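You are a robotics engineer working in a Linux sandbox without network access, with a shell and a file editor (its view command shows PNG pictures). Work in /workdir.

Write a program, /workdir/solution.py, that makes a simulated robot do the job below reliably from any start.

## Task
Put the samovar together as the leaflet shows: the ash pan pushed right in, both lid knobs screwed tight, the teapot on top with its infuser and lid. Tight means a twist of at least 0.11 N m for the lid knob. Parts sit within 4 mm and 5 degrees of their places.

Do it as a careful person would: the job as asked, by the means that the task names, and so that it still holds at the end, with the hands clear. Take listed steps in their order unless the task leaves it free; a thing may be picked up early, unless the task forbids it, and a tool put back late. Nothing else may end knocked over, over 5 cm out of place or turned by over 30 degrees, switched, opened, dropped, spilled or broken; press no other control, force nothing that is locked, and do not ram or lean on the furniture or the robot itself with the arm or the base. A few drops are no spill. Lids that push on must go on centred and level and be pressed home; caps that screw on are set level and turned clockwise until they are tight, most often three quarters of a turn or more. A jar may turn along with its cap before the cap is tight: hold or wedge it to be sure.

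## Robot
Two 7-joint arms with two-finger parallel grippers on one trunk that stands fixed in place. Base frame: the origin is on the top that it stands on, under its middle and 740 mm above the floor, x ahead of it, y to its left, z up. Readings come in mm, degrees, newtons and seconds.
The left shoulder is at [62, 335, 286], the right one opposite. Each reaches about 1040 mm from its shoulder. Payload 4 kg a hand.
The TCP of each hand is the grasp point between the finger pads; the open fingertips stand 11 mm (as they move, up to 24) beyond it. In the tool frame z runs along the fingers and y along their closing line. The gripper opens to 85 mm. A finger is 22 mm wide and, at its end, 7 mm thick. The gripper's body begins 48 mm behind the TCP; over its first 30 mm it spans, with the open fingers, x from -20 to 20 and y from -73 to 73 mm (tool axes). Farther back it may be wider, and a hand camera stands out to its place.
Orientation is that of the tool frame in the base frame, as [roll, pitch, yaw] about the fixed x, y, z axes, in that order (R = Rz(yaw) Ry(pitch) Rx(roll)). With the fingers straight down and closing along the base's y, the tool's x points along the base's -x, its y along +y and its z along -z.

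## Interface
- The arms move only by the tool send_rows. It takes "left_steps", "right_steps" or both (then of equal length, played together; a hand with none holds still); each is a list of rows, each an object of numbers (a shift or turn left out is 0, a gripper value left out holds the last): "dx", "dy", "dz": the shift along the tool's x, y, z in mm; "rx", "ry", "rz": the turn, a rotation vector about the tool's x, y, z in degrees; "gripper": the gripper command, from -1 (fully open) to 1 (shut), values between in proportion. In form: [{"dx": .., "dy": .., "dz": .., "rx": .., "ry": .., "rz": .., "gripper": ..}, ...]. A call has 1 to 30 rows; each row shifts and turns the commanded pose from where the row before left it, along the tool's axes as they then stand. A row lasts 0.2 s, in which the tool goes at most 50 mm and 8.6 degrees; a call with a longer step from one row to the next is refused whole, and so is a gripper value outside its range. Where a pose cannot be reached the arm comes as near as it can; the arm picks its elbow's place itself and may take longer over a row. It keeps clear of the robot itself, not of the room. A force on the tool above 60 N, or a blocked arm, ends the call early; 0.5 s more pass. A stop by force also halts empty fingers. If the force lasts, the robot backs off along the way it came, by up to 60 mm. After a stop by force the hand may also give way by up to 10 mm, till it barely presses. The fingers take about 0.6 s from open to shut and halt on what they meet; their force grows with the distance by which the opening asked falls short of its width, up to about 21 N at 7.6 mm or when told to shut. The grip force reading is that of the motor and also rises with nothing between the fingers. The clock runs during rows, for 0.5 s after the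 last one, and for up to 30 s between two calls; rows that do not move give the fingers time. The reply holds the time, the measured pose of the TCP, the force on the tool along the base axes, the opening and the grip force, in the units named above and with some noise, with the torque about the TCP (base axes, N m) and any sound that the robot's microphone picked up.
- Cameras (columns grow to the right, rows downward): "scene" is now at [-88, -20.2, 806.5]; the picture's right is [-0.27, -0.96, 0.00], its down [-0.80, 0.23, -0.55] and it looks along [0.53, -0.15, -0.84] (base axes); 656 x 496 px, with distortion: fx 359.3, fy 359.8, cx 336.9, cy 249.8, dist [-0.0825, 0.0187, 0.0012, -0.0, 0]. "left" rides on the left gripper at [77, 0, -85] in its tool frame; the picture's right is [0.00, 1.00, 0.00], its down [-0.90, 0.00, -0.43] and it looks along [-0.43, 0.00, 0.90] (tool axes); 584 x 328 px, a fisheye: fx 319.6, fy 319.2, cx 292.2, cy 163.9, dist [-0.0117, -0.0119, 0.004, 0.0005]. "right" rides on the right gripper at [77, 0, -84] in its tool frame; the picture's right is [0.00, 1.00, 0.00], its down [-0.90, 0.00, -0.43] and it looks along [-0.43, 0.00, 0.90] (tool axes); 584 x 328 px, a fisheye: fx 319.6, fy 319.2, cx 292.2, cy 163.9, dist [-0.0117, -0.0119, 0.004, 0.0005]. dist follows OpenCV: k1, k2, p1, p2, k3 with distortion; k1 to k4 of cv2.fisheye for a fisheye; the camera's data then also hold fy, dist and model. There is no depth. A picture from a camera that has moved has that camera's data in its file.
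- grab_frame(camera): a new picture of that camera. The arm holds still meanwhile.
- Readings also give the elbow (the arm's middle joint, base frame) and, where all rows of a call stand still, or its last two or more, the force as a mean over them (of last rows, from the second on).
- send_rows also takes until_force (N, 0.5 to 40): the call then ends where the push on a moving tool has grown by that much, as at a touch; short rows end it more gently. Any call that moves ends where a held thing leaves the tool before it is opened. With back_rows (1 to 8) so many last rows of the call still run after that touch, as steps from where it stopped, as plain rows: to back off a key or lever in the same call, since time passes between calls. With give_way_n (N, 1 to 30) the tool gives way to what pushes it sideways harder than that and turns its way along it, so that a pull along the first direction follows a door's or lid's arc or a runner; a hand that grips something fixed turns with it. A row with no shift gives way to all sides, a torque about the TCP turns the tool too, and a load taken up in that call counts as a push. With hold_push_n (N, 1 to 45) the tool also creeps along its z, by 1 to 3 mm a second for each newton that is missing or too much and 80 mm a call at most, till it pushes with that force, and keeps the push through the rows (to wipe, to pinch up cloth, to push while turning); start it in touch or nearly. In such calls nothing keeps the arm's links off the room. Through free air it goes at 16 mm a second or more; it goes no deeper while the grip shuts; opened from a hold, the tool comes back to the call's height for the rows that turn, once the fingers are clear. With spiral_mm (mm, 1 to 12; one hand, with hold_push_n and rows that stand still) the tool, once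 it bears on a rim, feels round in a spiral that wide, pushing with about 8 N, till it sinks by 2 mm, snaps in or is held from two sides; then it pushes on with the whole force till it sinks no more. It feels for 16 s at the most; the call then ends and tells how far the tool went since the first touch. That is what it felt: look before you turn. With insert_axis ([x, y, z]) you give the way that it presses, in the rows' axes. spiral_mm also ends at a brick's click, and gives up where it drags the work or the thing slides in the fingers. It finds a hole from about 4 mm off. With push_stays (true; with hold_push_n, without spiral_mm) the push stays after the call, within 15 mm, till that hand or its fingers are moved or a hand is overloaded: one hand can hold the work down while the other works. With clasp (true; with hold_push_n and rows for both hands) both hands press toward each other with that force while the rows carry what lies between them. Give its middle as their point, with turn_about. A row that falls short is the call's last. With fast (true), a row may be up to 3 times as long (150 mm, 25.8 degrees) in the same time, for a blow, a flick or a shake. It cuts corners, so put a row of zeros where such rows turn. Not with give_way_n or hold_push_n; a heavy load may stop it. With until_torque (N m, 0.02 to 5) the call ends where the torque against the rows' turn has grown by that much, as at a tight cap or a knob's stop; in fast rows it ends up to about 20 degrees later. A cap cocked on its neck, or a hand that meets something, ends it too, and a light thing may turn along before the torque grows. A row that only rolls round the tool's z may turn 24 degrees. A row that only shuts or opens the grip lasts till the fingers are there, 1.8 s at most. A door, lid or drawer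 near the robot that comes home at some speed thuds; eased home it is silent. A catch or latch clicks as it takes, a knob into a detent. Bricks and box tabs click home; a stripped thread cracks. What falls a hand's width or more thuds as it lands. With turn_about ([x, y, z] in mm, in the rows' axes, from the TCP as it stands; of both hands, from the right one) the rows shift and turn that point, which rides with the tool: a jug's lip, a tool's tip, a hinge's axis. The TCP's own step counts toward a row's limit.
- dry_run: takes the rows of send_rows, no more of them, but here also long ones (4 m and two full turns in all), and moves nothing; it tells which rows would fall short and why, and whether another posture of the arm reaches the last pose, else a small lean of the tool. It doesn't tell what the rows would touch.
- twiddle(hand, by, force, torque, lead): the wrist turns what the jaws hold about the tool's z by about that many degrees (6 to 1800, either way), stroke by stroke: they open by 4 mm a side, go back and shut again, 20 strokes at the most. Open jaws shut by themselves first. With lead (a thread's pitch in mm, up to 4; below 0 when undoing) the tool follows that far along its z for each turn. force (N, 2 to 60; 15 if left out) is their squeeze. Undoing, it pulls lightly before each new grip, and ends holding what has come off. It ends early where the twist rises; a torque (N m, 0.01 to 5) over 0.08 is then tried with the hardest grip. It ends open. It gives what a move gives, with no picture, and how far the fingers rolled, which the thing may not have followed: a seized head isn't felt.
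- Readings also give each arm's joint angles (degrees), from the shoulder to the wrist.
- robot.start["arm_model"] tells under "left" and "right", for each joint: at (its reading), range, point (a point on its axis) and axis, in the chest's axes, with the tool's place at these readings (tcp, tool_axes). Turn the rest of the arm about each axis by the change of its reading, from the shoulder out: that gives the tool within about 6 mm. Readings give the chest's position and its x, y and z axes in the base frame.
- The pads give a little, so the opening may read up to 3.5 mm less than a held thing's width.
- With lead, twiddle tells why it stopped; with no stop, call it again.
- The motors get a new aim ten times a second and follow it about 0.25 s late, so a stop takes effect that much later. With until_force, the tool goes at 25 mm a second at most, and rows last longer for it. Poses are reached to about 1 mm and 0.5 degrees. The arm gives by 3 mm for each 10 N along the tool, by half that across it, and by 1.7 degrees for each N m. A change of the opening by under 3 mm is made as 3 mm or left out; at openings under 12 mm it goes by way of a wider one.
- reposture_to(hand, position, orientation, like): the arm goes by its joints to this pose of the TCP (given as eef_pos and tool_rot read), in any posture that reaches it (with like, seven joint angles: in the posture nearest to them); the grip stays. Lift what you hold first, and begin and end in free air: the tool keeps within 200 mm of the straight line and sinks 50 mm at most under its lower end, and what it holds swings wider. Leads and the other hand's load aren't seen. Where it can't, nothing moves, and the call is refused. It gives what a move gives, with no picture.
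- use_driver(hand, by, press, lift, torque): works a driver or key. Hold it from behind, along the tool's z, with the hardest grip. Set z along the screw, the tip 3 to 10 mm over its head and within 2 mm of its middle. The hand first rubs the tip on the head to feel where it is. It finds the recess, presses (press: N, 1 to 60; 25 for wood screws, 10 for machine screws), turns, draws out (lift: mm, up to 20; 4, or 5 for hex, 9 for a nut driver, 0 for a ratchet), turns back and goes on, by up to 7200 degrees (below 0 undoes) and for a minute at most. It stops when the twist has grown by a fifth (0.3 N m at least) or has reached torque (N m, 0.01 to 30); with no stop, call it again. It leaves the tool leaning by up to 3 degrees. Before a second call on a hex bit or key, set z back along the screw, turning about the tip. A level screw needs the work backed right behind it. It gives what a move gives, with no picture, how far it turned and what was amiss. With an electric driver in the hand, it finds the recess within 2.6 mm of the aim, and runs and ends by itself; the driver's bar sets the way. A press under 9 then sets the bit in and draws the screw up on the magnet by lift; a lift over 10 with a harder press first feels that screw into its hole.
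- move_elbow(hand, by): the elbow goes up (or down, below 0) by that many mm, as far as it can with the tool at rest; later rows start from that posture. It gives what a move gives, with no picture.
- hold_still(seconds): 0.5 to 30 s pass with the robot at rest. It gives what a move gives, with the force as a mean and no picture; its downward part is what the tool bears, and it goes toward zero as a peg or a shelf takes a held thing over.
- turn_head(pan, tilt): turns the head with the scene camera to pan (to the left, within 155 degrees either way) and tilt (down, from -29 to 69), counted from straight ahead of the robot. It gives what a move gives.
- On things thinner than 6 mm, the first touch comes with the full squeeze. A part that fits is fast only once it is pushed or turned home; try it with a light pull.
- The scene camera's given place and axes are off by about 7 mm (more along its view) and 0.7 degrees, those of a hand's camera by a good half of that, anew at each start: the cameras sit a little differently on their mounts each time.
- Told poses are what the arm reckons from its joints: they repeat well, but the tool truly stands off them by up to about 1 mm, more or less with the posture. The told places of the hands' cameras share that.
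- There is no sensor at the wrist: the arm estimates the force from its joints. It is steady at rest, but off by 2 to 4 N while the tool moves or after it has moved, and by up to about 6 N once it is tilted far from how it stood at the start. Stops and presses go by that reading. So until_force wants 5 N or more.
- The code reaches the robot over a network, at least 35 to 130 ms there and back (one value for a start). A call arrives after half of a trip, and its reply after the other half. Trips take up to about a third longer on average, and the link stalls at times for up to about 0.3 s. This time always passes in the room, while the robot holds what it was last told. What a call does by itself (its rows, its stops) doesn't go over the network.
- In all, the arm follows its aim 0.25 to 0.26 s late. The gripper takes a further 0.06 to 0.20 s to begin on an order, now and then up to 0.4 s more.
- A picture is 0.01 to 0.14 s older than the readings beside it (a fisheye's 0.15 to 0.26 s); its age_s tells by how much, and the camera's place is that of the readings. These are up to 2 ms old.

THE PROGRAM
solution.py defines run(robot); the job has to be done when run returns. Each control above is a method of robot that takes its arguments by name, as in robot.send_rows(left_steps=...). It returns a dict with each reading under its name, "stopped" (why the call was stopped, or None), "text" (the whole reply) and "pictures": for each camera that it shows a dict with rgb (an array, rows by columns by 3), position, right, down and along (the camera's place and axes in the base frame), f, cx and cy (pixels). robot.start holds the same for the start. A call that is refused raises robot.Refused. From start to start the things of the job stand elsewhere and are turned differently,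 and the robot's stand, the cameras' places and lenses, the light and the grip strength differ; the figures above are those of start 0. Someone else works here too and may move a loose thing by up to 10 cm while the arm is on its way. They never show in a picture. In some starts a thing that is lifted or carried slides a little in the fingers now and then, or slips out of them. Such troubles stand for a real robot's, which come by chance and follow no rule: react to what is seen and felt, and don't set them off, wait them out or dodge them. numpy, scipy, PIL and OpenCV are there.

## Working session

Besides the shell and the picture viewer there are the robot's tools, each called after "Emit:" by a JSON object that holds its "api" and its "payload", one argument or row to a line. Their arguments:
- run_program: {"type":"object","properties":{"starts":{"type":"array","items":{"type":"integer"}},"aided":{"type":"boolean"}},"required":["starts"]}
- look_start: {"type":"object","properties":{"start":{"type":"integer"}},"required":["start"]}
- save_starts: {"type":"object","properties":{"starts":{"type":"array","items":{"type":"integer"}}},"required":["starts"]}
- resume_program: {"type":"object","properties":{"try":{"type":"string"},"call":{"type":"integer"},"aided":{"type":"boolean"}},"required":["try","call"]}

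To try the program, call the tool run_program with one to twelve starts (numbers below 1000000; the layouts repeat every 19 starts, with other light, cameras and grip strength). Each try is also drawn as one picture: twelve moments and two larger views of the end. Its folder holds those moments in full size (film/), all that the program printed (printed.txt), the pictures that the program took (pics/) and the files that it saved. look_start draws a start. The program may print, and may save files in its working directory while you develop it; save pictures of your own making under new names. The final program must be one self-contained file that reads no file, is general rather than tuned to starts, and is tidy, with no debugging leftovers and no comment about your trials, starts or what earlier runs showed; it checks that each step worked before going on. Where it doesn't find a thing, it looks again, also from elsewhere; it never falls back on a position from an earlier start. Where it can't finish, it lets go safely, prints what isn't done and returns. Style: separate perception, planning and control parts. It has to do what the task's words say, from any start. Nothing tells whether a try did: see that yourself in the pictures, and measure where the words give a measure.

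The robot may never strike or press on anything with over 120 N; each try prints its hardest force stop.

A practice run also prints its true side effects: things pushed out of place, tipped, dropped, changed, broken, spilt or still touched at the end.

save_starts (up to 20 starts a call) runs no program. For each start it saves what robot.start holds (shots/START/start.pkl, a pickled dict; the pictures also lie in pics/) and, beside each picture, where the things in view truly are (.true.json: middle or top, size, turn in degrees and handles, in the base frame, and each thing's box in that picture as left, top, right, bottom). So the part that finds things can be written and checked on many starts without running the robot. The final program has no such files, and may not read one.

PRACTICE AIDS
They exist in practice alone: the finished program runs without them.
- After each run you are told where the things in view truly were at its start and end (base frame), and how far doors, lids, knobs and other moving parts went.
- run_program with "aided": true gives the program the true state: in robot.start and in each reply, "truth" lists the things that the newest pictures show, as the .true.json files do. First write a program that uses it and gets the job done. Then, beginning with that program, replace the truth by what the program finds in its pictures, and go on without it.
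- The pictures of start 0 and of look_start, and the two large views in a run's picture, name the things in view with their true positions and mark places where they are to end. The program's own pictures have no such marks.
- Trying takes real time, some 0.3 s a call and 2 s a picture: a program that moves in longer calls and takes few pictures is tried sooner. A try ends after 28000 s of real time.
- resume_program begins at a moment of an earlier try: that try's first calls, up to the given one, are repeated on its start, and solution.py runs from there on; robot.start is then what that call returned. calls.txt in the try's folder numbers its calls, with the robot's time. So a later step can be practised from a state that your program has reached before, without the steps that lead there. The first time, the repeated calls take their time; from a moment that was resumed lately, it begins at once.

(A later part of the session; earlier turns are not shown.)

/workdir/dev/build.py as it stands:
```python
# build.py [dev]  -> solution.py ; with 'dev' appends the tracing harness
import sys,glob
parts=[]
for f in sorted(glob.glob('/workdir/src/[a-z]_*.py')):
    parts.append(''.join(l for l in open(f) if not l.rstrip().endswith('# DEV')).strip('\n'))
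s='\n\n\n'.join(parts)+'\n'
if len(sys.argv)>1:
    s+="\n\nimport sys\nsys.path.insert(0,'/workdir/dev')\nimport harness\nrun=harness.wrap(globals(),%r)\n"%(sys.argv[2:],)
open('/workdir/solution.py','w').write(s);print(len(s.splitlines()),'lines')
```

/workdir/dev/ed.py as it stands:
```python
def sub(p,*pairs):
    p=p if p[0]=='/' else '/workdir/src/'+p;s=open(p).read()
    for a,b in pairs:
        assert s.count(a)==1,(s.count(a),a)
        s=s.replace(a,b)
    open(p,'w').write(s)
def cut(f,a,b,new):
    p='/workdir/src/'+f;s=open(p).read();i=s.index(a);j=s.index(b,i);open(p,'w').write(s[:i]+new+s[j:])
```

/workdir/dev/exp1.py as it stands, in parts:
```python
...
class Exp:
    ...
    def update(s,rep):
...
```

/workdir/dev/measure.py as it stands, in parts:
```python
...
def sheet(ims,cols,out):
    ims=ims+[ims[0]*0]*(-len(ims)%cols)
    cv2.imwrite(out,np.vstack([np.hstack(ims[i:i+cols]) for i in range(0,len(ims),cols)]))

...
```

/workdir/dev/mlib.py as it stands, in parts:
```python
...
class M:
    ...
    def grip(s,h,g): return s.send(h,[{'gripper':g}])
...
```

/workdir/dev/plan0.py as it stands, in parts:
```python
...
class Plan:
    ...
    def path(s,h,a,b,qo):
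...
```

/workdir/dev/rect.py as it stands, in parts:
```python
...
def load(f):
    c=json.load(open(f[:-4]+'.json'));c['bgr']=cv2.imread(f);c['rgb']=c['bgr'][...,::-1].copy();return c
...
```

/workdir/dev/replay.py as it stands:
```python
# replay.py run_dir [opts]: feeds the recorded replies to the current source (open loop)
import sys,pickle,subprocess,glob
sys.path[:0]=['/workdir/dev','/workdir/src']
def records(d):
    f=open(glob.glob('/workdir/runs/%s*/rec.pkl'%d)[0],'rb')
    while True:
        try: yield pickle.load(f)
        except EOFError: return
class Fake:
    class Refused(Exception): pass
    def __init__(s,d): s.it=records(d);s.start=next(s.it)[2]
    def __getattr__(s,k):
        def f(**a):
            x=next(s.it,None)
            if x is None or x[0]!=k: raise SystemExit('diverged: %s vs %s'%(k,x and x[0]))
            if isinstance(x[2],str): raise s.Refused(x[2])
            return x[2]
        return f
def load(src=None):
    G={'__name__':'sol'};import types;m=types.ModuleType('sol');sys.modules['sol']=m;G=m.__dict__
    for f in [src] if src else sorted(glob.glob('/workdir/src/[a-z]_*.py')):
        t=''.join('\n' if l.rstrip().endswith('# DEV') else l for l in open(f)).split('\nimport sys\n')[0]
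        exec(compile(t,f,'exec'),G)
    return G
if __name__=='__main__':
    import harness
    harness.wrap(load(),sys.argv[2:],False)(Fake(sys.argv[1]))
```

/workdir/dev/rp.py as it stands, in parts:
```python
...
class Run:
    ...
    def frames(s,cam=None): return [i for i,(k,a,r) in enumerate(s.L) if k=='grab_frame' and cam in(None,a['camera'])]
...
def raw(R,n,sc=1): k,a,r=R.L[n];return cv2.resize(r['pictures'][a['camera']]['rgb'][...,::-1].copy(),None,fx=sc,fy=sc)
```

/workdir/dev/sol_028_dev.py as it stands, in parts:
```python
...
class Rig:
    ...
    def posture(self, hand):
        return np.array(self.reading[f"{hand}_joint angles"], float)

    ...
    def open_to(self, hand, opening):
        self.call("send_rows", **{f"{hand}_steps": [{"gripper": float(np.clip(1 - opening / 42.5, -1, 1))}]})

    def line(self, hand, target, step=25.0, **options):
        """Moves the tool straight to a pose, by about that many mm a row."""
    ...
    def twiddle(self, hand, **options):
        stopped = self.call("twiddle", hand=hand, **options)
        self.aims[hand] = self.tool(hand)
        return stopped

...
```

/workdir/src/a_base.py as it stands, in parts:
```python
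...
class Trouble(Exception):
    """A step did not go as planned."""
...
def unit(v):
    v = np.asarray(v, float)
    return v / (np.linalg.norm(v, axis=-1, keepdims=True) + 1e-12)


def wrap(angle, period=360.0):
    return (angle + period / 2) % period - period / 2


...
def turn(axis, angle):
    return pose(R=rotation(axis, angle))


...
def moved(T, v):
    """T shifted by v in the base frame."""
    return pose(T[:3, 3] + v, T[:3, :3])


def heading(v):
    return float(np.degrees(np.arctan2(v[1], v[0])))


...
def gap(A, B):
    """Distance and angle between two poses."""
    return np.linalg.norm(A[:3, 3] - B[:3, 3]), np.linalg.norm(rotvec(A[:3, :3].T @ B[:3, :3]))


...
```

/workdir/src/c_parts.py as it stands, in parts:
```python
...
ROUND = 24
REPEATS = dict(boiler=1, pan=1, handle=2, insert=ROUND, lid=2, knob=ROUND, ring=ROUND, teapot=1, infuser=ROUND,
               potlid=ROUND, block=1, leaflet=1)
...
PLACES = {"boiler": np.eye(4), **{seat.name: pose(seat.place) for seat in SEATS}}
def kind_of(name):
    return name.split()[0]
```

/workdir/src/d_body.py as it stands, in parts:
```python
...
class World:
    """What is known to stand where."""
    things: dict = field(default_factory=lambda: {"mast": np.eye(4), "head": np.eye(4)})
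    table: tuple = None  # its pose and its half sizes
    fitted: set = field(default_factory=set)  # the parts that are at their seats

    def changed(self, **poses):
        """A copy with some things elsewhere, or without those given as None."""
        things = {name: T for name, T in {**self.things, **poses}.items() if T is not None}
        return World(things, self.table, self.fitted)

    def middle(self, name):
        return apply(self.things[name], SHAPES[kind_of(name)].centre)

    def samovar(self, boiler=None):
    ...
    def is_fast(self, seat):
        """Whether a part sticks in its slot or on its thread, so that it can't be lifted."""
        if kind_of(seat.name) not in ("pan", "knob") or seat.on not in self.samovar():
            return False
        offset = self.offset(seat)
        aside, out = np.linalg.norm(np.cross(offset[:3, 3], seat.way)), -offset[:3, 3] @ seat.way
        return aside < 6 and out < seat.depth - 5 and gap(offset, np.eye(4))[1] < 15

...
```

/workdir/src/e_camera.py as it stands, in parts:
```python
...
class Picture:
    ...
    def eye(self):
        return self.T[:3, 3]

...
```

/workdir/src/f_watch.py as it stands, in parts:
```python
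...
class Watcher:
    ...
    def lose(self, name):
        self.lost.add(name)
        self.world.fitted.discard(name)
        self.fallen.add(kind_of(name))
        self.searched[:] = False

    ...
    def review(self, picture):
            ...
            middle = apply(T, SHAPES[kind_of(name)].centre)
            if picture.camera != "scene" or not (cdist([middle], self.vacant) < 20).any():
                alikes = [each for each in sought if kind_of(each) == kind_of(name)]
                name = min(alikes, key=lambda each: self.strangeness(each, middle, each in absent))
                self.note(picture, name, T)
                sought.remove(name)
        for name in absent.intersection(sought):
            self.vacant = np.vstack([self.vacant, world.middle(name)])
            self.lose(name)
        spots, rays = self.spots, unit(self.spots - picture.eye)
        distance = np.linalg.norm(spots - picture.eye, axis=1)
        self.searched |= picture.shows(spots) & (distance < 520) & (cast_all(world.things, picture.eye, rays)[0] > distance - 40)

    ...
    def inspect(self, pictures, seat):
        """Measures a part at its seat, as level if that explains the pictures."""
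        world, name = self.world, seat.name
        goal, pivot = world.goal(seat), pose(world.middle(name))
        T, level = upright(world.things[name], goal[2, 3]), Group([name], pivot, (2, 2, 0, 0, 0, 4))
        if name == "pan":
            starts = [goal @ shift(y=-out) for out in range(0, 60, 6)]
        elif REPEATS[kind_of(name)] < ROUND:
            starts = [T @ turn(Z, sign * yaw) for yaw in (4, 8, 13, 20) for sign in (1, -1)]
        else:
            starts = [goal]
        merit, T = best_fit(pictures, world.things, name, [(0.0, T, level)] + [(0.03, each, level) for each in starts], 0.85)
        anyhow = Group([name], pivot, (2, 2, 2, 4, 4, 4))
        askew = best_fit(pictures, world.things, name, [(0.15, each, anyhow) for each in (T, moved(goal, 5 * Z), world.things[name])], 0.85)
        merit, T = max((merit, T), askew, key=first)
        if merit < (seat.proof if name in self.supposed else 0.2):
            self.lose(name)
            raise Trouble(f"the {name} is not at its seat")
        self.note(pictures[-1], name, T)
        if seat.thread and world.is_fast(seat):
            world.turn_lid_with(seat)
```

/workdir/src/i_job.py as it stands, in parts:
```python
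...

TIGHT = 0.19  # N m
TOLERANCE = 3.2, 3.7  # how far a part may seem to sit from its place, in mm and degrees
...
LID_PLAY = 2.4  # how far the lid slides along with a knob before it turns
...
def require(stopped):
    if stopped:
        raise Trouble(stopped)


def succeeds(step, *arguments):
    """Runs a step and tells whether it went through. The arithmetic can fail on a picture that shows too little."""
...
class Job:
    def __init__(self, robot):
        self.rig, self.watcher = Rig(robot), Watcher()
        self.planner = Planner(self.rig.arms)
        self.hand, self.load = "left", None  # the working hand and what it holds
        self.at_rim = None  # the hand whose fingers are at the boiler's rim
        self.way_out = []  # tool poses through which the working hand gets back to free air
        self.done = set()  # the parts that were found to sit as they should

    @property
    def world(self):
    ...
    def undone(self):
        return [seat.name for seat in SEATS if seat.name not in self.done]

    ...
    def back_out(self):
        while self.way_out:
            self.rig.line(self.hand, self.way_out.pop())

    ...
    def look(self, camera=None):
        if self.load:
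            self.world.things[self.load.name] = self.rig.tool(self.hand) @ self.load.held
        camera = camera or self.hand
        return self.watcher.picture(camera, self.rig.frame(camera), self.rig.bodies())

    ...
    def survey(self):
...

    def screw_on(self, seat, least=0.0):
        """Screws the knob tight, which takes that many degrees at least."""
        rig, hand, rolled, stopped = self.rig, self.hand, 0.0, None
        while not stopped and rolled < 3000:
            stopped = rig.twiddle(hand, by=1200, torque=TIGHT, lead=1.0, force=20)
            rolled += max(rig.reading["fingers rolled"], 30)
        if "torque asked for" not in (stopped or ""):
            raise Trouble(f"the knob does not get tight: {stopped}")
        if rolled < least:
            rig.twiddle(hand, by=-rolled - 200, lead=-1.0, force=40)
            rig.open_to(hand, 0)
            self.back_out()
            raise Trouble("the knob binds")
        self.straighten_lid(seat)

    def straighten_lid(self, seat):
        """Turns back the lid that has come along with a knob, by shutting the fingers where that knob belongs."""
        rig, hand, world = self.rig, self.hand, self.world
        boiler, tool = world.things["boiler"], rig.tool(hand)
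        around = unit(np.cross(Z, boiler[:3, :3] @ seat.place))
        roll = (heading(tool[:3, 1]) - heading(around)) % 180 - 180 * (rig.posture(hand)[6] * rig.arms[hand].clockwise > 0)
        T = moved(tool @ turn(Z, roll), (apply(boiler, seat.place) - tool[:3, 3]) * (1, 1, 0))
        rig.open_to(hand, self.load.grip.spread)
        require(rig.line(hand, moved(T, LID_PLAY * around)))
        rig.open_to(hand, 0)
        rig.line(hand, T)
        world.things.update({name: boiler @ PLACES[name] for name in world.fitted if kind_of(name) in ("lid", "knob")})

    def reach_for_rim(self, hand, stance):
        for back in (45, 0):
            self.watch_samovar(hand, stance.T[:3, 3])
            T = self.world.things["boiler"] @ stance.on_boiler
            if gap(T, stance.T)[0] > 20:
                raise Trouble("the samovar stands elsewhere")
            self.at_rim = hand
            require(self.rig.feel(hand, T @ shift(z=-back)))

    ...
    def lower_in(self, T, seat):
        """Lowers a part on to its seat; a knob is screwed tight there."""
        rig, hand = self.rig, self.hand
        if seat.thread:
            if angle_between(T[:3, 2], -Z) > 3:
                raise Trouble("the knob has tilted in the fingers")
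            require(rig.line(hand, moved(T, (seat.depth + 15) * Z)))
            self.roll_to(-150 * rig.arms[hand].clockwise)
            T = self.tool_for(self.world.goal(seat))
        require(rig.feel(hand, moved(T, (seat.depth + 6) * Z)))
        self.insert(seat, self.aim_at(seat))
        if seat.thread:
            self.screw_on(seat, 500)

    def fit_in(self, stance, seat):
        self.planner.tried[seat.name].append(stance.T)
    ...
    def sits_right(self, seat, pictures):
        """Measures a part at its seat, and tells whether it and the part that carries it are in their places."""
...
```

```bash
cd /workdir; cat > solution.py <<'E'
def run(robot):
    def show(t,r):
        tr=[(t['name'][:10],t['centre'],t['yaw']) for t in r.get('truth',[]) if t['name'] in('boiler lid','samovar boiler','lid knob') and t['centre'][2]>50]
        print(t,r['time_s'],r['left_eef_pos'],r['left_tool_rot'],r['left_opening'],r['left_wrist_torque'],r.get('fingers rolled'),r.get('strokes'),r.get('stopped'),r.get('heard'),tr)
    show('s',robot.start)
    for tq in (0.05,0.11,0.13,0.15,0.17,0.19,0.25):
        show(tq,robot.twiddle(hand='left',by=400,torque=tq,lead=1.0,force=20))
E
```

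```text
(no output)
```

Emit:
{"api": "resume_program", "payload": {
  "try": "036_start246",
  "call": 274,
  "aided": true
}}

```text
start 246: the program ran to its end; ended at 618 s after 7 calls; force stops 0; side effects: none; picture: runs/037_start246/film.png
truly, at the start (base frame, mm): samovar boiler middle [257.0, 139.0, 90.0], turned 13.0 degrees; ash pan middle [562.0, 116.0, 14.0], turned 115.0 degrees; tap handle middle [353.0, -30.0, 24.0], turned -120.0 degrees; charcoal insert middle [453.0, -158.0, 51.0], turned 151.0 degrees; boiler lid middle [121.0, -74.0, 16.0], turned 138.0 degrees; teapot ring middle [820.0, 297.0, 16.0], turned 99.0 degrees; enamel teapot middle [522.0, 410.0, 36.0], turned -150.0 degrees; tea infuser middle [603.0, 337.0, 26.0], turned 147.0 degrees; teapot lid middle [671.0, 166.0, 16.0], turned -134.0 degrees; lid knob middle [385.0, -246.0, 11.0], turned 33.0 degrees; lid knob middle [398.0, -112.0, 33.0], turned 37.0 degrees; small parts block middle [351.0, -147.0, 15.0], turned 37.0 degrees; samovar leaflet middle [293.0, 543.0, 133.0], turned 44.0 degrees
truly, at the end (base frame, mm): samovar boiler middle [254.0, 136.0, 90.0], turned 39.0 degrees; ash pan middle [326.0, 116.0, 29.0], turned 39.0 degrees; tap handle middle [195.0, 87.0, 90.0], turned -140.0 degrees; charcoal insert middle [288.0, 163.0, 141.0], turned -173.0 degrees; boiler lid middle [288.0, 164.0, 170.0], turned -158.0 degrees; teapot ring middle [820.0, 297.0, 16.0], turned 99.0 degrees; enamel teapot middle [522.0, 410.0, 36.0], turned -150.0 degrees; tea infuser middle [603.0, 337.0, 26.0], turned 147.0 degrees; teapot lid middle [671.0, 166.0, 16.0], turned -134.0 degrees; lid knob middle [237.0, 144.0, 192.0], turned -108.0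 degrees; lid knob middle [398.0, -112.0, 33.0], turned 37.0 degrees; small parts block middle [351.0, -147.0, 15.0], turned 37.0 degrees; samovar leaflet middle [293.0, 543.0, 133.0], turned 44.0 degrees
s 526.3 [241.9, 132.3, 215.9] [-179.5, 0.2, 162.3] 32.3 [0.03, 0.03, 0.04] 1020.0 6 None None [('samovar bo', [254.0, 136.0, 90.0], 39.0), ('boiler lid', [289.0, 163.0, 170.0], -145.0), ('lid knob', [244.0, 132.0, 192.0], -31.0)]
0.05 548.4 [242.8, 131.5, 214.9] [179.6, -0.1, -1.1] 32.3 [-0.02, -0.12, -0.02] 41.0 2 the twist at the wrist rose to the torque asked for None [('samovar bo', [254.0, 136.0, 90.0], 39.0), ('boiler lid', [287.0, 165.0, 170.0], -142.0), ('lid knob', [243.0, 131.0, 192.0], -75.0)]
0.11 559.9 [242.3, 131.9, 214.8] [179.6, 0.1, -12.5] 32.3 [0.06, -0.01, 0.0] 2.0 2 the twist at the wrist rose to the torque asked for None [('samovar bo', [254.0, 136.0, 90.0], 39.0), ('boiler lid', [287.0, 164.0, 170.0], -144.0), ('lid knob', [243.0, 132.0, 192.0], -88.0)]
0.13 571.3 [241.6, 132.6, 214.9] [179.6, 0.5, -21.1] 32.3 [0.23, 0.21, -0.01] 2.0 2 the twist at the wrist rose to the torque asked for None [('samovar bo', [254.0, 136.0, 90.0], 39.0), ('boiler lid', [288.0, 163.0, 170.0], -146.0), ('lid knob', [242.0, 132.0, 192.0], -96.0)]
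0.15 582.7 [241.6, 133.0, 214.9] [179.7, 0.7, -27.7] 32.3 [-0.01, 0.03, -0.06] 2.0 2 the twist at the wrist rose to the torque asked for None [('samovar bo', [254.0, 136.0, 90.0], 39.0), ('boiler lid', [287.0, 164.0, 170.0], -147.0), ('lid knob', [241.0, 133.0, 192.0], -96.0)]
0.17 594.2 [241.0, 133.9, 214.7] [179.8, 0.7, -37.7] 32.3 [0.1, 0.1, -0.05] 2.0 2 the twist at the wrist rose to the torque asked for None [('samovar bo', [254.0, 136.0, 90.0], 39.0), ('boiler lid', [287.0, 164.0, 170.0], -147.0), ('lid knob', [241.0, 134.0, 192.0], -96.0)]
0.19 605.4 [240.9, 134.8, 214.9] [179.9, 0.9, -48.2] 32.3 [0.07, 0.26, 0.11] 2.0 2 the twist at the wrist rose to the torque asked for None [('samovar bo', [254.0, 136.0, 90.0], 39.0), ('boiler lid', [287.0, 164.0, 170.0], -150.0), ('lid knob', [240.0, 136.0, 192.0], -100.0)]
0.25 618.3 [238.4, 137.2, 214.9] [179.4, 1.0, -77.9] 32.3 [0.12, 0.19, 0.04] 23.0 2 the twist at the wrist rose to the torque asked for None [('samovar bo', [254.0, 136.0, 90.0], 39.0), ('boiler lid', [288.0, 164.0, 170.0], -158.0), ('lid knob', [237.0, 144.0, 192.0], -108.0)]
```

```bash
cd /workdir; cat > dev/knobturn.py <<'E'
from rp import *
import os
for d in sorted(glob.glob('/workdir/runs/%s*'%sys.argv[1])):
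    if not os.path.exists(d+'/rec.pkl'): continue
    try: R=Run(os.path.basename(d))
    except Exception as e: continue
    def rel(n,p):
        T=R.L[n][2].get('truth',[])
        k=[t for t in T if t['name']=='lid knob'];l=[t for t in T if t['name']=='boiler lid'];b=[t for t in T if t['name']=='samovar boiler']
        if not k or not l: return None
        k=min(k,key=lambda t:np.linalg.norm(np.array(t['centre'])-p));return k['yaw']-l[0]['yaw'],l[0]['yaw'],np.array(l[0]['centre'])
    out=[]
    for n,(k,a,r) in enumerate(R.L):
        if k=='twiddle' and R.L[n-1][0]!='twiddle':
            m=n
            while R.L[m+1][0]=='twiddle': m+=1
            p=np.array(r[a['hand']+'_eef_pos']);A,B=rel(n-1,p),rel(m,p)
            if A and B: out.append('%+3.0f (lid %+3.0f, %.0f mm, rolled %.0f)'%(wrap(B[0]-A[0],360),wrap(B[1]-A[1],360),np.linalg.norm(A[2]-B[2]),sum(R.L[i][2]['fingers rolled'] for i in range(n,m+1))))
    print(os.path.basename(d),*out)
E
dev/py dev/knobturn.py '03[3-6]'
```

```text
033_start217
034_start219  +1 (lid  -4, 2 mm, rolled 1074)  +2 (lid  -5, 1 mm, rolled 1078)
034_start220  +0 (lid  -3, 1 mm, rolled 1062)  +0 (lid  -4, 3 mm, rolled 1072)
034_start221  +0 (lid  -9, 0 mm, rolled 1085)  +1 (lid  -3, 1 mm, rolled 1072)
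034_start222  +1 (lid  -2, 3 mm, rolled 1071)  +0 (lid  -2, 1 mm, rolled 1073)
034_start223  -1 (lid  +1, 2 mm, rolled 1062)  +0 (lid  -3, 2 mm, rolled 1072)
034_start224
034_start225  +0 (lid  +1, 4 mm, rolled 1071)
034_start226  +0 (lid  +1, 1 mm, rolled 1062)  +0 (lid  +0, 1 mm, rolled 1062)
034_start227  +0 (lid  -4, 2 mm, rolled 1072)  +1 (lid  -4, 1 mm, rolled 1078)
034_start228  +0 (lid  -3, 2 mm, rolled 1071)  +0 (lid  -5, 0 mm, rolled 1072)
034_start229  -1 (lid  +0, 1 mm, rolled 1083)  +0 (lid  -4, 2 mm, rolled 1081)
034_start230  +1 (lid  -2, 1 mm, rolled 1062)  +0 (lid  -3, 1 mm, rolled 1066)
035_start231
035_start232
035_start233
035_start234
035_start235
035_start236
036_start224  +1 (lid  -4, 1 mm, rolled 1078)  +1 (lid  -3, 1 mm, rolled 1071)
036_start225  +0 (lid -29, 17 mm, rolled 1211)
036_start237  +0 (lid  +0, 2 mm, rolled 1071)  -1 (lid  -1, 2 mm, rolled 1080)
036_start238  +0 (lid  -3, 1 mm, rolled 1078)  +1 (lid  -4, 3 mm, rolled 1083)
036_start239  +0 (lid  -3, 2 mm, rolled 1081)  +0 (lid  -2, 2 mm, rolled 1083)
036_start240  +0 (lid  -2, 3 mm, rolled 1091)  +2 (lid  -1, 2 mm, rolled 1062)
036_start241  +1 (lid  -6, 2 mm, rolled 1062)  -1 (lid  -2, 1 mm, rolled 1073)
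036_start242
036_start243  -1 (lid  +0, 2 mm, rolled 1072)  +1 (lid  -6, 1 mm, rolled 1073)
036_start244  +1 (lid  -2, 1 mm, rolled 1062)  -1 (lid  -1, 1 mm, rolled 1082)
036_start245  +0 (lid  -3, 1 mm, rolled 1072)  +0 (lid  -1, 1 mm, rolled 1071)
036_start246  +3 (lid -25, 4 mm, rolled 1208)
```

```bash
cd /workdir; cat > /tmp/e.py <<'E'
from ed import *
sub('d_body.py',
('''    fitted: set = field(default_factory=set)  # the parts that are at their seats
''','''    fitted: set = field(default_factory=set)  # the parts that are at their seats
    tight: set = field(default_factory=set)  # the knobs that were screwed tight
'''),
('return World(things, self.table, self.fitted)','return replace(self, things=things)'),
('''        return aside < 6 and out < seat.depth - 5 and gap(offset, np.eye(4))[1] < 15''',
 '''        return seat.name in self.tight or (aside < 6 and out < seat.depth - 5 and gap(offset, np.eye(4))[1] < 15)'''))
sub('f_watch.py',
('''        elif REPEATS[kind_of(name)] < ROUND:
''','''        elif name in world.tight:
            starts = [world.things["lid"] @ turn(Z, yaw) @ inverse(world.things["lid"]) @ goal for yaw in range(16, -70, -8)]
        elif REPEATS[kind_of(name)] < ROUND:
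'''),
('''            self.lose(name)
            raise Trouble(f"the {name} is not at its seat")''','''            self.lose("boiler" if name in world.tight else name)
            raise Trouble(f"the {name} is not at its seat")'''))
cut('i_job.py','    def screw_on(self','    def reach_for_rim','''    def screw_on(self, seat, least=0.0):
        """Screws the knob on till it has twice taken the full twist. That needs so many degrees at least."""
        rig, hand, rolled, tight = self.rig, self.hand, 0.0, 0
        while tight < 2:
            stopped = rig.twiddle(hand, by=1200, torque=TIGHT, lead=1.0, force=20)
            rolled, tight = rolled + max(rig.reading["fingers rolled"], 30), tight + 1 if stopped else 0
            if rolled > 3000 or (stopped and "torque asked for" not in stopped):
                raise Trouble(f"the knob does not get tight: {stopped}")
        if rolled < least:
            rig.twiddle(hand, by=-rolled - 200, lead=-1.0, force=40)
            rig.open_to(hand, 0)
            self.back_out()
            raise Trouble("the knob binds")
        self.world.tight.add(seat.name)

    def straighten_lid(self, seat):
        """Turns back the lid that has come along with a knob, by shutting the fingers where that knob belongs."""
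        rig, hand, world = self.rig, self.hand, self.world
        self.sits_right(seat, [self.look()])
        boiler, tool = world.things["boiler"], rig.tool(hand)
        around = unit(np.cross(Z, boiler[:3, :3] @ seat.place))
        roll = (heading(tool[:3, 1]) - heading(around)) % 180 - 180 * (rig.posture(hand)[6] * rig.arms[hand].clockwise > 0)
        here, there = (moved(tool, (T - tool)[:3, 3] * (1, 1, 0)) for T in (world.things[seat.name], boiler @ PLACES[seat.name]))
        require(rig.line(hand, here))
        rig.open_to(hand, self.load.grip.spread)
        require(rig.line(hand, here @ turn(Z, roll)) or rig.line(hand, moved(there, LID_PLAY * around) @ turn(Z, roll), 4))
        rig.open_to(hand, 0)
        rig.line(hand, there @ turn(Z, roll))
        world.things.update({name: boiler @ PLACES[name] for name in world.fitted if kind_of(name) in ("lid", "knob")})

''')
sub('i_job.py',('TIGHT = 0.19','TIGHT = 0.15'),
('''            self.screw_on(seat, 500)
''','''            self.screw_on(seat, 500)
            self.straighten_lid(seat)
'''),
('''        if seat.thread:
            self.screw_on(seat)
        else:''','''        if seat.thread:
            if seat.name not in self.world.tight:
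                self.screw_on(seat)
            self.straighten_lid(seat)
        else:'''))
E
dev/py /tmp/e.py; cat dev/ed.py dev/once.py; sed -n '/def screw_on/,/def reach_for_rim/p' src/i_job.py | tail -8; ls runs/036_start246/state*; W=150 dev/l 036_start246 225 268
```

```text
def sub(p,*pairs):
    p=p if p[0]=='/' else '/workdir/src/'+p;s=open(p).read()
    for a,b in pairs:
        assert s.count(a)==1,(s.count(a),a)
        s=s.replace(a,b)
    open(p,'w').write(s)
def cut(f,a,b,new):
    p='/workdir/src/'+f;s=open(p).read();i=s.index(a);j=s.index(b,i);open(p,'w').write(s[:i]+new+s[j:])
def _as(j):
    j.survey();j.work_on()
Job.assemble=_as
PATIENCE=6
        require(rig.line(hand, here))
        rig.open_to(hand, self.load.grip.spread)
        require(rig.line(hand, here @ turn(Z, roll)) or rig.line(hand, moved(there, LID_PLAY * around) @ turn(Z, roll), 4))
        rig.open_to(hand, 0)
        rig.line(hand, there @ turn(Z, roll))
        world.things.update({name: boiler @ PLACES[name] for name in world.fitted if kind_of(name) in ("lid", "knob")})

    def reach_for_rim(self, hand, stance):
runs/036_start246/state122.pkl
runs/036_start246/state151.pkl
runs/036_start246/state178.pkl
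runs/036_start246/state208.pkl
runs/036_start246/state229.pkl
runs/036_start246/state252.pkl
runs/036_start246/state29.pkl
runs/036_start246/state290.pkl
runs/036_start246/state294.pkl
runs/036_start246/state325.pkl
runs/036_start246/state56.pkl
runs/036_start246/state78.pkl
[229] measure knob 1 [496.9 99.7 11.7] 1.00/0.86/0.98 1.00/0.87/0.96 <knob 1 [-1.1 -1.3 0.7] tilt 88.5/90>
[230] TAKE knob 1 left table [496 84] lean 45 w 21.4 cost 47 [58 54 0 82 39 73 40] [56 57 12 73 27 79 -134]
[236] measure knob 1 [497.4 101 10.8] 1.00/0.82/0.96 1.00/0.77/0.95 <knob 1 [-0.6 0 -0.2] tilt 89.7/90>
[245] in fingers knob 1 [0.82 0.14 -0.82 0 0 -0] 0.87/0.73/0.94 op 21.6 <knob 1 [-0.4 0 0] tilt 0.2/0>
[252] measure knob 1 [499.8 100.7 16.4] 1.00/0.69/0.95 1.00/0.86/0.95 <knob 1 [-0.2 0.7 -0.6] tilt 0.0/0>
[253] TAKE knob 1 left seat lean 0 w 21.4 cost 9 [27 37 0 92 0 51 -132] [47 -1 1 119 0 62 -130]
[259] measure knob 1 [499.9 100.1 16.4] 1.00/0.87/0.93 1.00/0.85/0.96 <knob 1 [-0.1 0.1 -0.6] tilt 0.0/0>
[267] in fingers knob 1 [0 0.02 0.48 0 0 0] 0.88/0.85/0.78 op 21.6 <knob 1 [0.2 -0.8 0.6] tilt 0.1/0>
```

```bash
cd /workdir; cat > /tmp/e.py <<'E'
from ed import *
sub('d_body.py',
('tight: set = field(default_factory=set)  # the knobs that were screwed tight','threaded: set = field(default_factory=set)  # the knobs that were screwed on to their studs'),
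('seat.name in self.tight or','seat.name in self.threaded or'))
sub('f_watch.py',('elif name in world.tight:','elif name in world.threaded:'),('if name in world.tight else','if name in world.threaded else'))
sub('i_job.py',
('''            if rolled > 3000 or''','''            if rolled >= least:
                self.world.threaded.add(seat.name)
            if rolled > 3000 or'''),
('self.world.tight.add','self.tight.add'),('not in self.world.tight','not in self.tight'),
('''        self.done = set()  # the parts that were found to sit as they should
''','''        self.done = set()  # the parts that were found to sit as they should
        self.tight = set()  # the knobs that have taken the full twist
'''))
E
dev/py /tmp/e.py; cat > dev/hardtwist.py <<'E'
TIGHT=0.3
def _as(j):
    j.survey()
    for i in range(8):
        n=j.undone[0]
        if n=='ring': break
        succeeds(j.step,n)
Job.assemble=_as
E
python3 dev/build.py dev "restore('/workdir/runs/036_start246/state252.pkl')" /workdir/dev/hardtwist.py
```

```text
2887 lines
```

Emit:
{"api": "resume_program", "payload": {
  "try": "036_start246",
  "call": 252,
  "aided": true
}}

```text
start 246: the program ran to its end; ended at 880 s after 133 calls; force stops 0; side effects: none; picture: runs/038_start246/film.png
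truly, at the start (base frame, mm): samovar boiler middle [257.0, 139.0, 90.0], turned 13.0 degrees; ash pan middle [562.0, 116.0, 14.0], turned 115.0 degrees; tap handle middle [353.0, -30.0, 24.0], turned -120.0 degrees; charcoal insert middle [453.0, -158.0, 51.0], turned 151.0 degrees; boiler lid middle [121.0, -74.0, 16.0], turned 138.0 degrees; teapot ring middle [820.0, 297.0, 16.0], turned 99.0 degrees; enamel teapot middle [522.0, 410.0, 36.0], turned -150.0 degrees; tea infuser middle [603.0, 337.0, 26.0], turned 147.0 degrees; teapot lid middle [671.0, 166.0, 16.0], turned -134.0 degrees; lid knob middle [385.0, -246.0, 11.0], turned 33.0 degrees; lid knob middle [398.0, -112.0, 33.0], turned 37.0 degrees; small parts block middle [351.0, -147.0, 15.0], turned 37.0 degrees; samovar leaflet middle [293.0, 543.0, 133.0], turned 44.0 degrees
truly, at the end (base frame, mm): samovar boiler middle [262.0, 119.0, 90.0], turned 21.0 degrees; ash pan middle [324.0, 77.0, 29.0], turned 20.0 degrees; tap handle middle [191.0, 92.0, 90.0], turned -159.0 degrees; charcoal insert middle [303.0, 134.0, 141.0], turned 171.0 degrees; boiler lid middle [303.0, 134.0, 170.0], turned 82.0 degrees; teapot ring middle [820.0, 297.0, 16.0], turned 99.0 degrees; enamel teapot middle [522.0, 410.0, 36.0], turned -150.0 degrees; tea infuser middle [603.0, 337.0, 26.0], turned 147.0 degrees; teapot lid middle [671.0, 166.0, 16.0], turned -134.0 degrees; lid knob middle [312.0, 188.0, 192.0], turned 132.0 degrees; lid knob middle [398.0, -112.0, 33.0], turned 37.0 degrees; samovar leaflet middle [293.0, 543.0, 133.0], turned 44.0 degrees
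23 the knob does not get tight: the grip shut on nothin
42 the knob does not get tight: the grip shut on nothin
51 the samovar is not where it was
73 the knob does not get tight: the grip shut on nothin
82 the samovar is not where it was
104 the knob does not get tight: the grip shut on nothin
113 the knob 1 is not at its seat
124 the knob 1 is not at its seat
133 Not done: knob 1, knob 2, ring, teapot, infuser, pot
133 END real 1369 s
```

```bash
cd /workdir; W=200 dev/log 036_start242 0 70 | head -60
```

```text
[3 t0] room [608. 392.] drawings 2.0 [306. 513.] <leaflet [83. -73. 3.9] yaw 169.0 tilt 0.0/0> 
[10 t22] room [616. 328.] drawings 7.8 [243. 583.] <leaflet [19.6 -2.5 3.9] yaw -0.0 tilt 0.0/0> 
[17 t45] room [624. 336.] drawings 2.9 [294. 513.] <leaflet [71.4 -73.3 3.9] yaw 166.0 tilt 0.0/0> 
[20 t60] send right at [374.6 -36.9 517.4] err [-0.4 -0.6 -8.6] F [-0.6 -0.5 1.7] op 85.2 the arm fell short 
[24 t64] room [624. 320.] drawings 11.1 [236. 588.] 
[24 t64] Trouble: the boiler is nowhere to be seen
[27 t64] room [976. 264.] drawings 2.3 [225. 304.] <boiler [3.8 3.8 -0.] yaw 0.4 tilt 0.0/0>
[28 t79] send left at [428.9 456.2 525.6] err [-0.7 0. -17.9] F [-0.1 -1.2 0.9] op 85.2 the arm fell short 
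[30 t84] send right at [373.8 -37.1 518.1] err [-0.4 -0.4 -43.8] F [-0.1 0.1 0.8] op 85.2 the arm fell short 
[34 t88] room [1304. 344.] drawings 1.8 [-35. -126.] <boiler [3.8 3.8 -0.] yaw 0.4 tilt 0.0/0>
[35 t91] send left at [429. 456.3 526.9] err [0.1 0.1 -43.9] F [-0.4 -0.9 0.7] op 85.2 the arm fell short 
[37 t99] send right at [373.3 -36.9 519.2] err [-0.4 -0.2 -44.1] F [0.5 0.6 0.2] op 85.2 the arm fell short 
[41 t107] room [640. 336.] drawings 11.1 [236. 588.] <boiler [3.8 3.8 -0.] yaw 0.4 tilt 0.0/0>
[52 t138] mount left [2.33 -1.14 1.82 -0.38 0.24 -0.05] [np.float64(0.77), np.float64(0.76), np.float64(0.81), np.float64(0.76)] <boiler [1.5 0.1 -0.] yaw 0.3 tilt 0.0/0>
[63 t173] mount right [6.36 -3.1 -2.72 -0.44 0.06 0.05] [np.float64(0.73), np.float64(0.74), np.float64(0.79), np.float64(0.78)] <boiler [1.6 -0.2 -0.] yaw 0.1 tilt 0.0/0>
[65 t180] mount scene [3.88 -1.43 -7.2 -0.25 -0.19 0.8]
[65 t180] room [640. 336.] drawings 7.6 [236. 580.] <leaflet [12.4 -5.7 3.9] yaw -5.0 tilt 0.0/0> <boiler est-true [1.6 -0.2 -0.] yaw 0.1 tilt 0.0/0>
[65 t180] review scene changed ['teapot new', 'handle new'] missing ['block', 'pan', 'insert', 'lid', 'knob 1', 'knob 2', 'ring', 'infuser', 'potlid']
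[65 t180] review left changed [] missing ['block', 'pan', 'insert', 'lid', 'knob 1', 'knob 2', 'ring', 'infuser', 'potlid']
[65 t180] review right changed [] missing ['block', 'pan', 'handle', 'insert', 'lid', 'knob 1', 'knob 2', 'ring', 'infuser', 'potlid']
[65 t180] review left changed [] missing ['block', 'pan', 'handle', 'insert', 'lid', 'knob 1', 'knob 2', 'ring', 'infuser', 'potlid']
[65 t180] review right changed [] missing ['block', 'pan', 'handle', 'insert', 'lid', 'knob 1', 'knob 2', 'ring', 'infuser', 'potlid']
[65 t180] mount scene [-4.77 -11.94 -3.88 -1.01 0.41 1.11]
[65 t180] review scene changed [] missing ['block', 'pan', 'handle', 'insert', 'lid', 'knob 1', 'knob 2', 'ring', 'infuser', 'potlid']
[65 t180] LOOK AT [235.36 580.32 136.88]
[67 t200] room [624. 336.] drawings 9.2 [234. 580.] <leaflet [10.6 -5.9 3.9] yaw -5.0 tilt 0.0/0> <boiler est-true [1.6 -0.2 -0.] yaw 0.1 tilt 0.0/0>
[67 t200] STATE pan
[68 t200] review scene changed [] missing ['block', 'pan', 'handle', 'insert', 'lid', 'knob 1', 'knob 2', 'ring', 'infuser', 'potlid']
[68 t200] LOOK AT [430. 535. 12.]
[70 t210] review left changed [] missing ['block', 'pan', 'handle', 'insert', 'lid', 'knob 1', 'knob 2', 'ring', 'infuser', 'potlid']
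[70 t210] LOOK AT [255. 570. 12.]
[70 t210] LOOK AT [430. 675. 12.]
```

```bash
cd /workdir; cat > /tmp/e.py <<'E'
from ed import *
sub('i_job.py',
('''        self.tight.add(seat.name)
''','''        self.tight.add(seat.name)
        self.straighten_lid(seat)
'''),
('''            self.screw_on(seat, 500)
            self.straighten_lid(seat)
''','''            self.screw_on(seat, 500)
'''),
('''            if seat.name not in self.tight:
                self.screw_on(seat)
            self.straighten_lid(seat)
''','''            self.straighten_lid(seat)
            if seat.name not in self.tight:
                self.screw_on(seat)
'''))
E
dev/py /tmp/e.py; cat > dev/hardtwist.py <<'E'
_sl=Job.straighten_lid;_seen=set()
def _f(j,seat):
    if seat.name not in _seen:
        _seen.add(seat.name);j.rig.twiddle(j.hand,by=130,torque=0.35,lead=1.0,force=20)
    _sl(j,seat)
Job.straighten_lid=_f
def _as(j):
    j.survey()
    for i in range(8):
        n=j.undone[0]
        if n=='ring': break
        succeeds(j.step,n)
Job.assemble=_as
E
python3 dev/build.py dev "restore('/workdir/runs/036_start246/state252.pkl')" /workdir/dev/hardtwist.py; sed -n '/^def find_table/,$p' src/e_camera.py; sed -n '/def balance/,/^    def [a-z_]*(/p' src/e_camera.py
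cat > /tmp/a.py <<'E'
from rp import *
R=Run('036_start242')
f=R.frames('scene');print(f[:12])
sheet([raw(R,n) for n in (f[0],f[3])],2)
E
dev/py /tmp/a.py
```

```text
2887 lines
def find_table(pictures):
    """The rectangle that holds most of what looks like the table: its pose, with x lengthwise, and half sizes."""
    cell, reach = 8.0, 1400
    grid = np.mgrid[-reach:reach:cell, -reach:reach:cell, 0:1].transpose(1, 2, 3, 0)[:, :, 0]
    ahead = (np.abs(grid[..., 0] - 250) < 250) & (np.abs(grid[..., 1]) < 300)
    votes, counts = np.zeros((2, *grid.shape[:2]), np.float32)
    for picture in pictures:
        seen, rgb = picture.shows(grid), sample(cv2.blur(picture.rgb, (3, 3)), picture.project(grid))
        if (seen & ahead).sum() > 300:
            t = tints(rgb, table_white(rgb[seen & ahead]))
            votes += seen * np.where((np.abs(t[..., :2]).max(-1) < 0.07) & (t[..., 2] > -0.5), 1, -1)
            counts += seen
    patches = ndimage.label(ndimage.binary_opening(votes > 0))[0]
    votes[(votes > 0) & ~np.isin(patches, patches[ahead & (patches > 0)])] = 0
    votes, best = votes / np.maximum(counts, 1) - 0.02, (-np.inf,)
    for yaw in np.arange(-45, 45, 1.0):
        turned = sample(votes, (grid @ rotation(Z, yaw).T)[..., 1::-1] / cell + reach / cell)
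        total, low, high = cv2.integral(turned), np.full(2, len(votes) // 2 - 15), np.full(2, len(votes) // 2 + 15)
        for axis in (0, 1) * 3:
            sums = np.take(total, high[1 - axis], 1 - axis) - np.take(total, low[1 - axis], 1 - axis)
            high[axis] = np.argmax(sums - np.minimum.accumulate(sums))
            low[axis] = np.argmin(sums[:high[axis] + 1])
        best = max(best, (sums[high[1]] - sums[low[1]], yaw, *low, *high))
    low, high = (np.reshape(best[2:], (2, 2)) - 0.5) * cell - reach
    T, half = turn(Z, best[1]) @ shift(*(low + high) / 2), (high - low) / 2
    return (T, half) if half[0] > half[1] else (T @ turn(Z, 90), half[::-1])


def wall_behind(table, leaflet):
    """The wall runs along the table's long edge at the leaflet's back."""
    T, half = table
    if T[:3, 1] @ leaflet[:3, 1] < 0:
        T = T @ turn(Z, 180)
    return T @ shift(y=min(half[1], TABLE_DEPTH - half[1]) + 10)
    def balance(self, world, white=None):
        """Takes the table's colour as white, or the one given if little of the table shows."""
        pixels = np.mgrid[0:self.rgb.shape[1]:5, 0:self.rgb.shape[0]:5].reshape(2, -1).T.astype(float)
        points, smooth = self.on_level(pixels), cv2.GaussianBlur(self.rgb, (0, 0), 0.7)
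        bare = (world.inside_table(points) > 20) & self.shows(points)
        bare[bare] = cast_all(world.things, self.eye, self.rays(pixels[bare]))[1] == TABLE
        if bare.sum() > 150 or white is None:
            white = table_white(sample(smooth, pixels[bare] if bare.sum() > 150 else pixels))
        self.white, self.tints = white, tints(smooth, white).astype(np.float32)
        self.light = cv2.GaussianBlur((self.rgb * 0.75 / white.mean()).astype(np.float32) ** 2.2, (0, 0), 0.6)


def in_sight(things):
    return [(name, T) for name, T in things.items() if name not in ("head", "wall")]


def cast_all(things, eye, rays):
    """Distance, material, normal and owner of the first surface that each ray meets."""
    depth, material = eye[2] / np.maximum(-rays[:, 2], 1e-3), np.full(len(rays), TABLE)
    normal, owner = np.tile(Z, (len(rays), 1)), np.full(len(rays), "", object)
    for name, T in in_sight(things):
        d, m, n = SHAPES[kind_of(name)].cast(apply(inverse(T), eye), rays @ T[:3, :3])
        nearer = d < depth
        depth[nearer], material[nearer], normal[nearer], owner[nearer] = d[nearer], m[nearer], n[nearer] @ T[:3, :3].T, name
    return depth, material, normal, owner


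def sample(image, pixels, how=cv2.INTER_LINEAR):
    """The image's values at pixels of any array shape; zero outside."""
    flat = pixels.reshape(-1, 2).astype(np.float32)
    padded = np.vstack([flat, np.zeros((1000 - len(flat) % 1000, 2), np.float32)]).reshape(-1, 1000, 2)
    return cv2.remap(image, padded, None, how).reshape(-1, *image.shape[2:])[:len(flat)].reshape(pixels.shape[:-1] + image.shape[2:])


def tints(rgb, white):
    """Redness, yellowness and brightness as logarithms, all zero for the table."""
    log = np.log(rgb / white + 0.03)
    return np.stack([log[..., 0] - log[..., 1], log[..., 1] - log[..., 2], np.log(np.mean(rgb / white, -1) + 0.03)], -1)


# Each material's tints lie along a line: its end in the shade, its end in the light, and the spread about it.
TINTS = np.array([
    [(0.01, 0.02, -0.45), (0.00, 0.00, 0.10), (0.025, 0.03, 0.22)],
    [(0.64, 0.56, -0.90), (0.17, 0.18, 0.00), (0.07, 0.08, 0.40)],
    [(0.32, 1.15, -1.50), (0.08, 0.27, 0.00), (0.07, 0.15, 0.42)],
    [(0.25, 0.37, -0.95), (0.17, 0.24, 0.00), (0.04, 0.05, 0.22)],
    [(-0.9, -0.1, -0.90), (-0.2, -0.04, -0.3), (0.10, 0.07, 0.32)],
    [(0.12, 0.12, -2.60), (0.03, 0.01, -1.10), (0.08, 0.08, 0.25)],
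    [(0.30, 0.18, -2.00), (0.18, 0.09, -0.75), (0.06, 0.08, 0.25)],
    [(0.06, 0.07, -1.75), (0.01, 0.02, -0.70), (0.045, 0.05, 0.22)],
    [(0.02, 0.02, -0.75), (0.00, 0.00, 0.25), (0.045, 0.05, 0.30)],
    [(0.03, 0.04, -0.60), (0.00, 0.00, 0.20), (0.06, 0.06, 0.28)],
    [(0.17, 0.12, -3.20), (0.08, 0.08, -1.80), (0.14, 0.15, 0.32)],
    [(0.00, 0.00, -2.00), (0.00, 0.00, 0.00), (9.00, 9.00, 9.00)],
], np.float32)

# How plainly an edge between two materials shows.
CONTRAST = np.clip(0.3 + cdist(*[TINTS[:, :2].mean(1) * (1.5, 1.5, 0.7)] * 2), 0, 1)


def misfit(tint, material):
    shade, light, spread = np.moveaxis(TINTS[material], -2, 0)
    off, line = (tint - shade) / spread, (light - shade) / spread
    along, length = np.einsum("...i,...i", off, line), np.sum(line ** 2, -1)
    nearest = np.clip(along / length, 0, 1)
    return np.einsum("...i,...i", off, off) - nearest * (2 * along - nearest * length)


def suits(tint, material):
    """From 0 to 1, how well tints suit a material."""
    return 1 / (1 + (misfit(tint, material) / 10) ** 2)


def likelihood(tint, material):
    shade, light, spread = TINTS[material]
    volume = 2 * np.pi * np.prod(spread) * (2.5 + np.linalg.norm((light - shade) / spread))
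    return np.maximum(-misfit(tint, material) / 2 - np.log(volume), -5)


def table_white(rgb):
    """The table's colour among these samples: the commonest of the pale, bright ones."""
    t = tints(rgb, np.ones(3))
    rgb = rgb[np.abs(t[:, :2]).max(1) < max(0.25, np.percentile(np.abs(t[:, :2]).max(1), 5))]
    white = np.median(rgb[rgb.mean(1) >= np.percentile(rgb.mean(1), 50)], 0)
    t = tints(rgb, white)
    return np.median(rgb[(np.abs(t[:, :2]).max(1) < 0.08) & (np.abs(t[:, 2]) < 0.3)], 0)


def find_table(pictures):
    """The rectangle that holds most of what looks like the table: its pose, with x lengthwise, and half sizes."""
    cell, reach = 8.0, 1400
    grid = np.mgrid[-reach:reach:cell, -reach:reach:cell, 0:1].transpose(1, 2, 3, 0)[:, :, 0]
    ahead = (np.abs(grid[..., 0] - 250) < 250) & (np.abs(grid[..., 1]) < 300)
    votes, counts = np.zeros((2, *grid.shape[:2]), np.float32)
    for picture in pictures:
        seen, rgb = picture.shows(grid), sample(cv2.blur(picture.rgb, (3, 3)), picture.project(grid))
        if (seen & ahead).sum() > 300:
            t = tints(rgb, table_white(rgb[seen & ahead]))
            votes += seen * np.where((np.abs(t[..., :2]).max(-1) < 0.07) & (t[..., 2] > -0.5), 1, -1)
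            counts += seen
    patches = ndimage.label(ndimage.binary_opening(votes > 0))[0]
    votes[(votes > 0) & ~np.isin(patches, patches[ahead & (patches > 0)])] = 0
    votes, best = votes / np.maximum(counts, 1) - 0.02, (-np.inf,)
    for yaw in np.arange(-45, 45, 1.0):
        turned = sample(votes, (grid @ rotation(Z, yaw).T)[..., 1::-1] / cell + reach / cell)
        total, low, high = cv2.integral(turned), np.full(2, len(votes) // 2 - 15), np.full(2, len(votes) // 2 + 15)
        for axis in (0, 1) * 3:
            sums = np.take(total, high[1 - axis], 1 - axis) - np.take(total, low[1 - axis], 1 - axis)
            high[axis] = np.argmax(sums - np.minimum.accumulate(sums))
            low[axis] = np.argmin(sums[:high[axis] + 1])
        best = max(best, (sums[high[1]] - sums[low[1]], yaw, *low, *high))
    low, high = (np.reshape(best[2:], (2, 2)) - 0.5) * cell - reach
    T, half = turn(Z, best[1]) @ shift(*(low + high) / 2), (high - low) / 2
    return (T, half) if half[0] > half[1] else (T @ turn(Z, 90), half[::-1])


def wall_behind(table, leaflet):
    """The wall runs along the table's long edge at the leaflet's back."""
    T, half = table
    if T[:3, 1] @ leaflet[:3, 1] < 0:
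        T = T @ turn(Z, 180)
    return T @ shift(y=min(half[1], TABLE_DEPTH - half[1]) + 10)
[1, 10, 17, 24, 25, 34, 41, 65, 68, 84, 104, 122]
```

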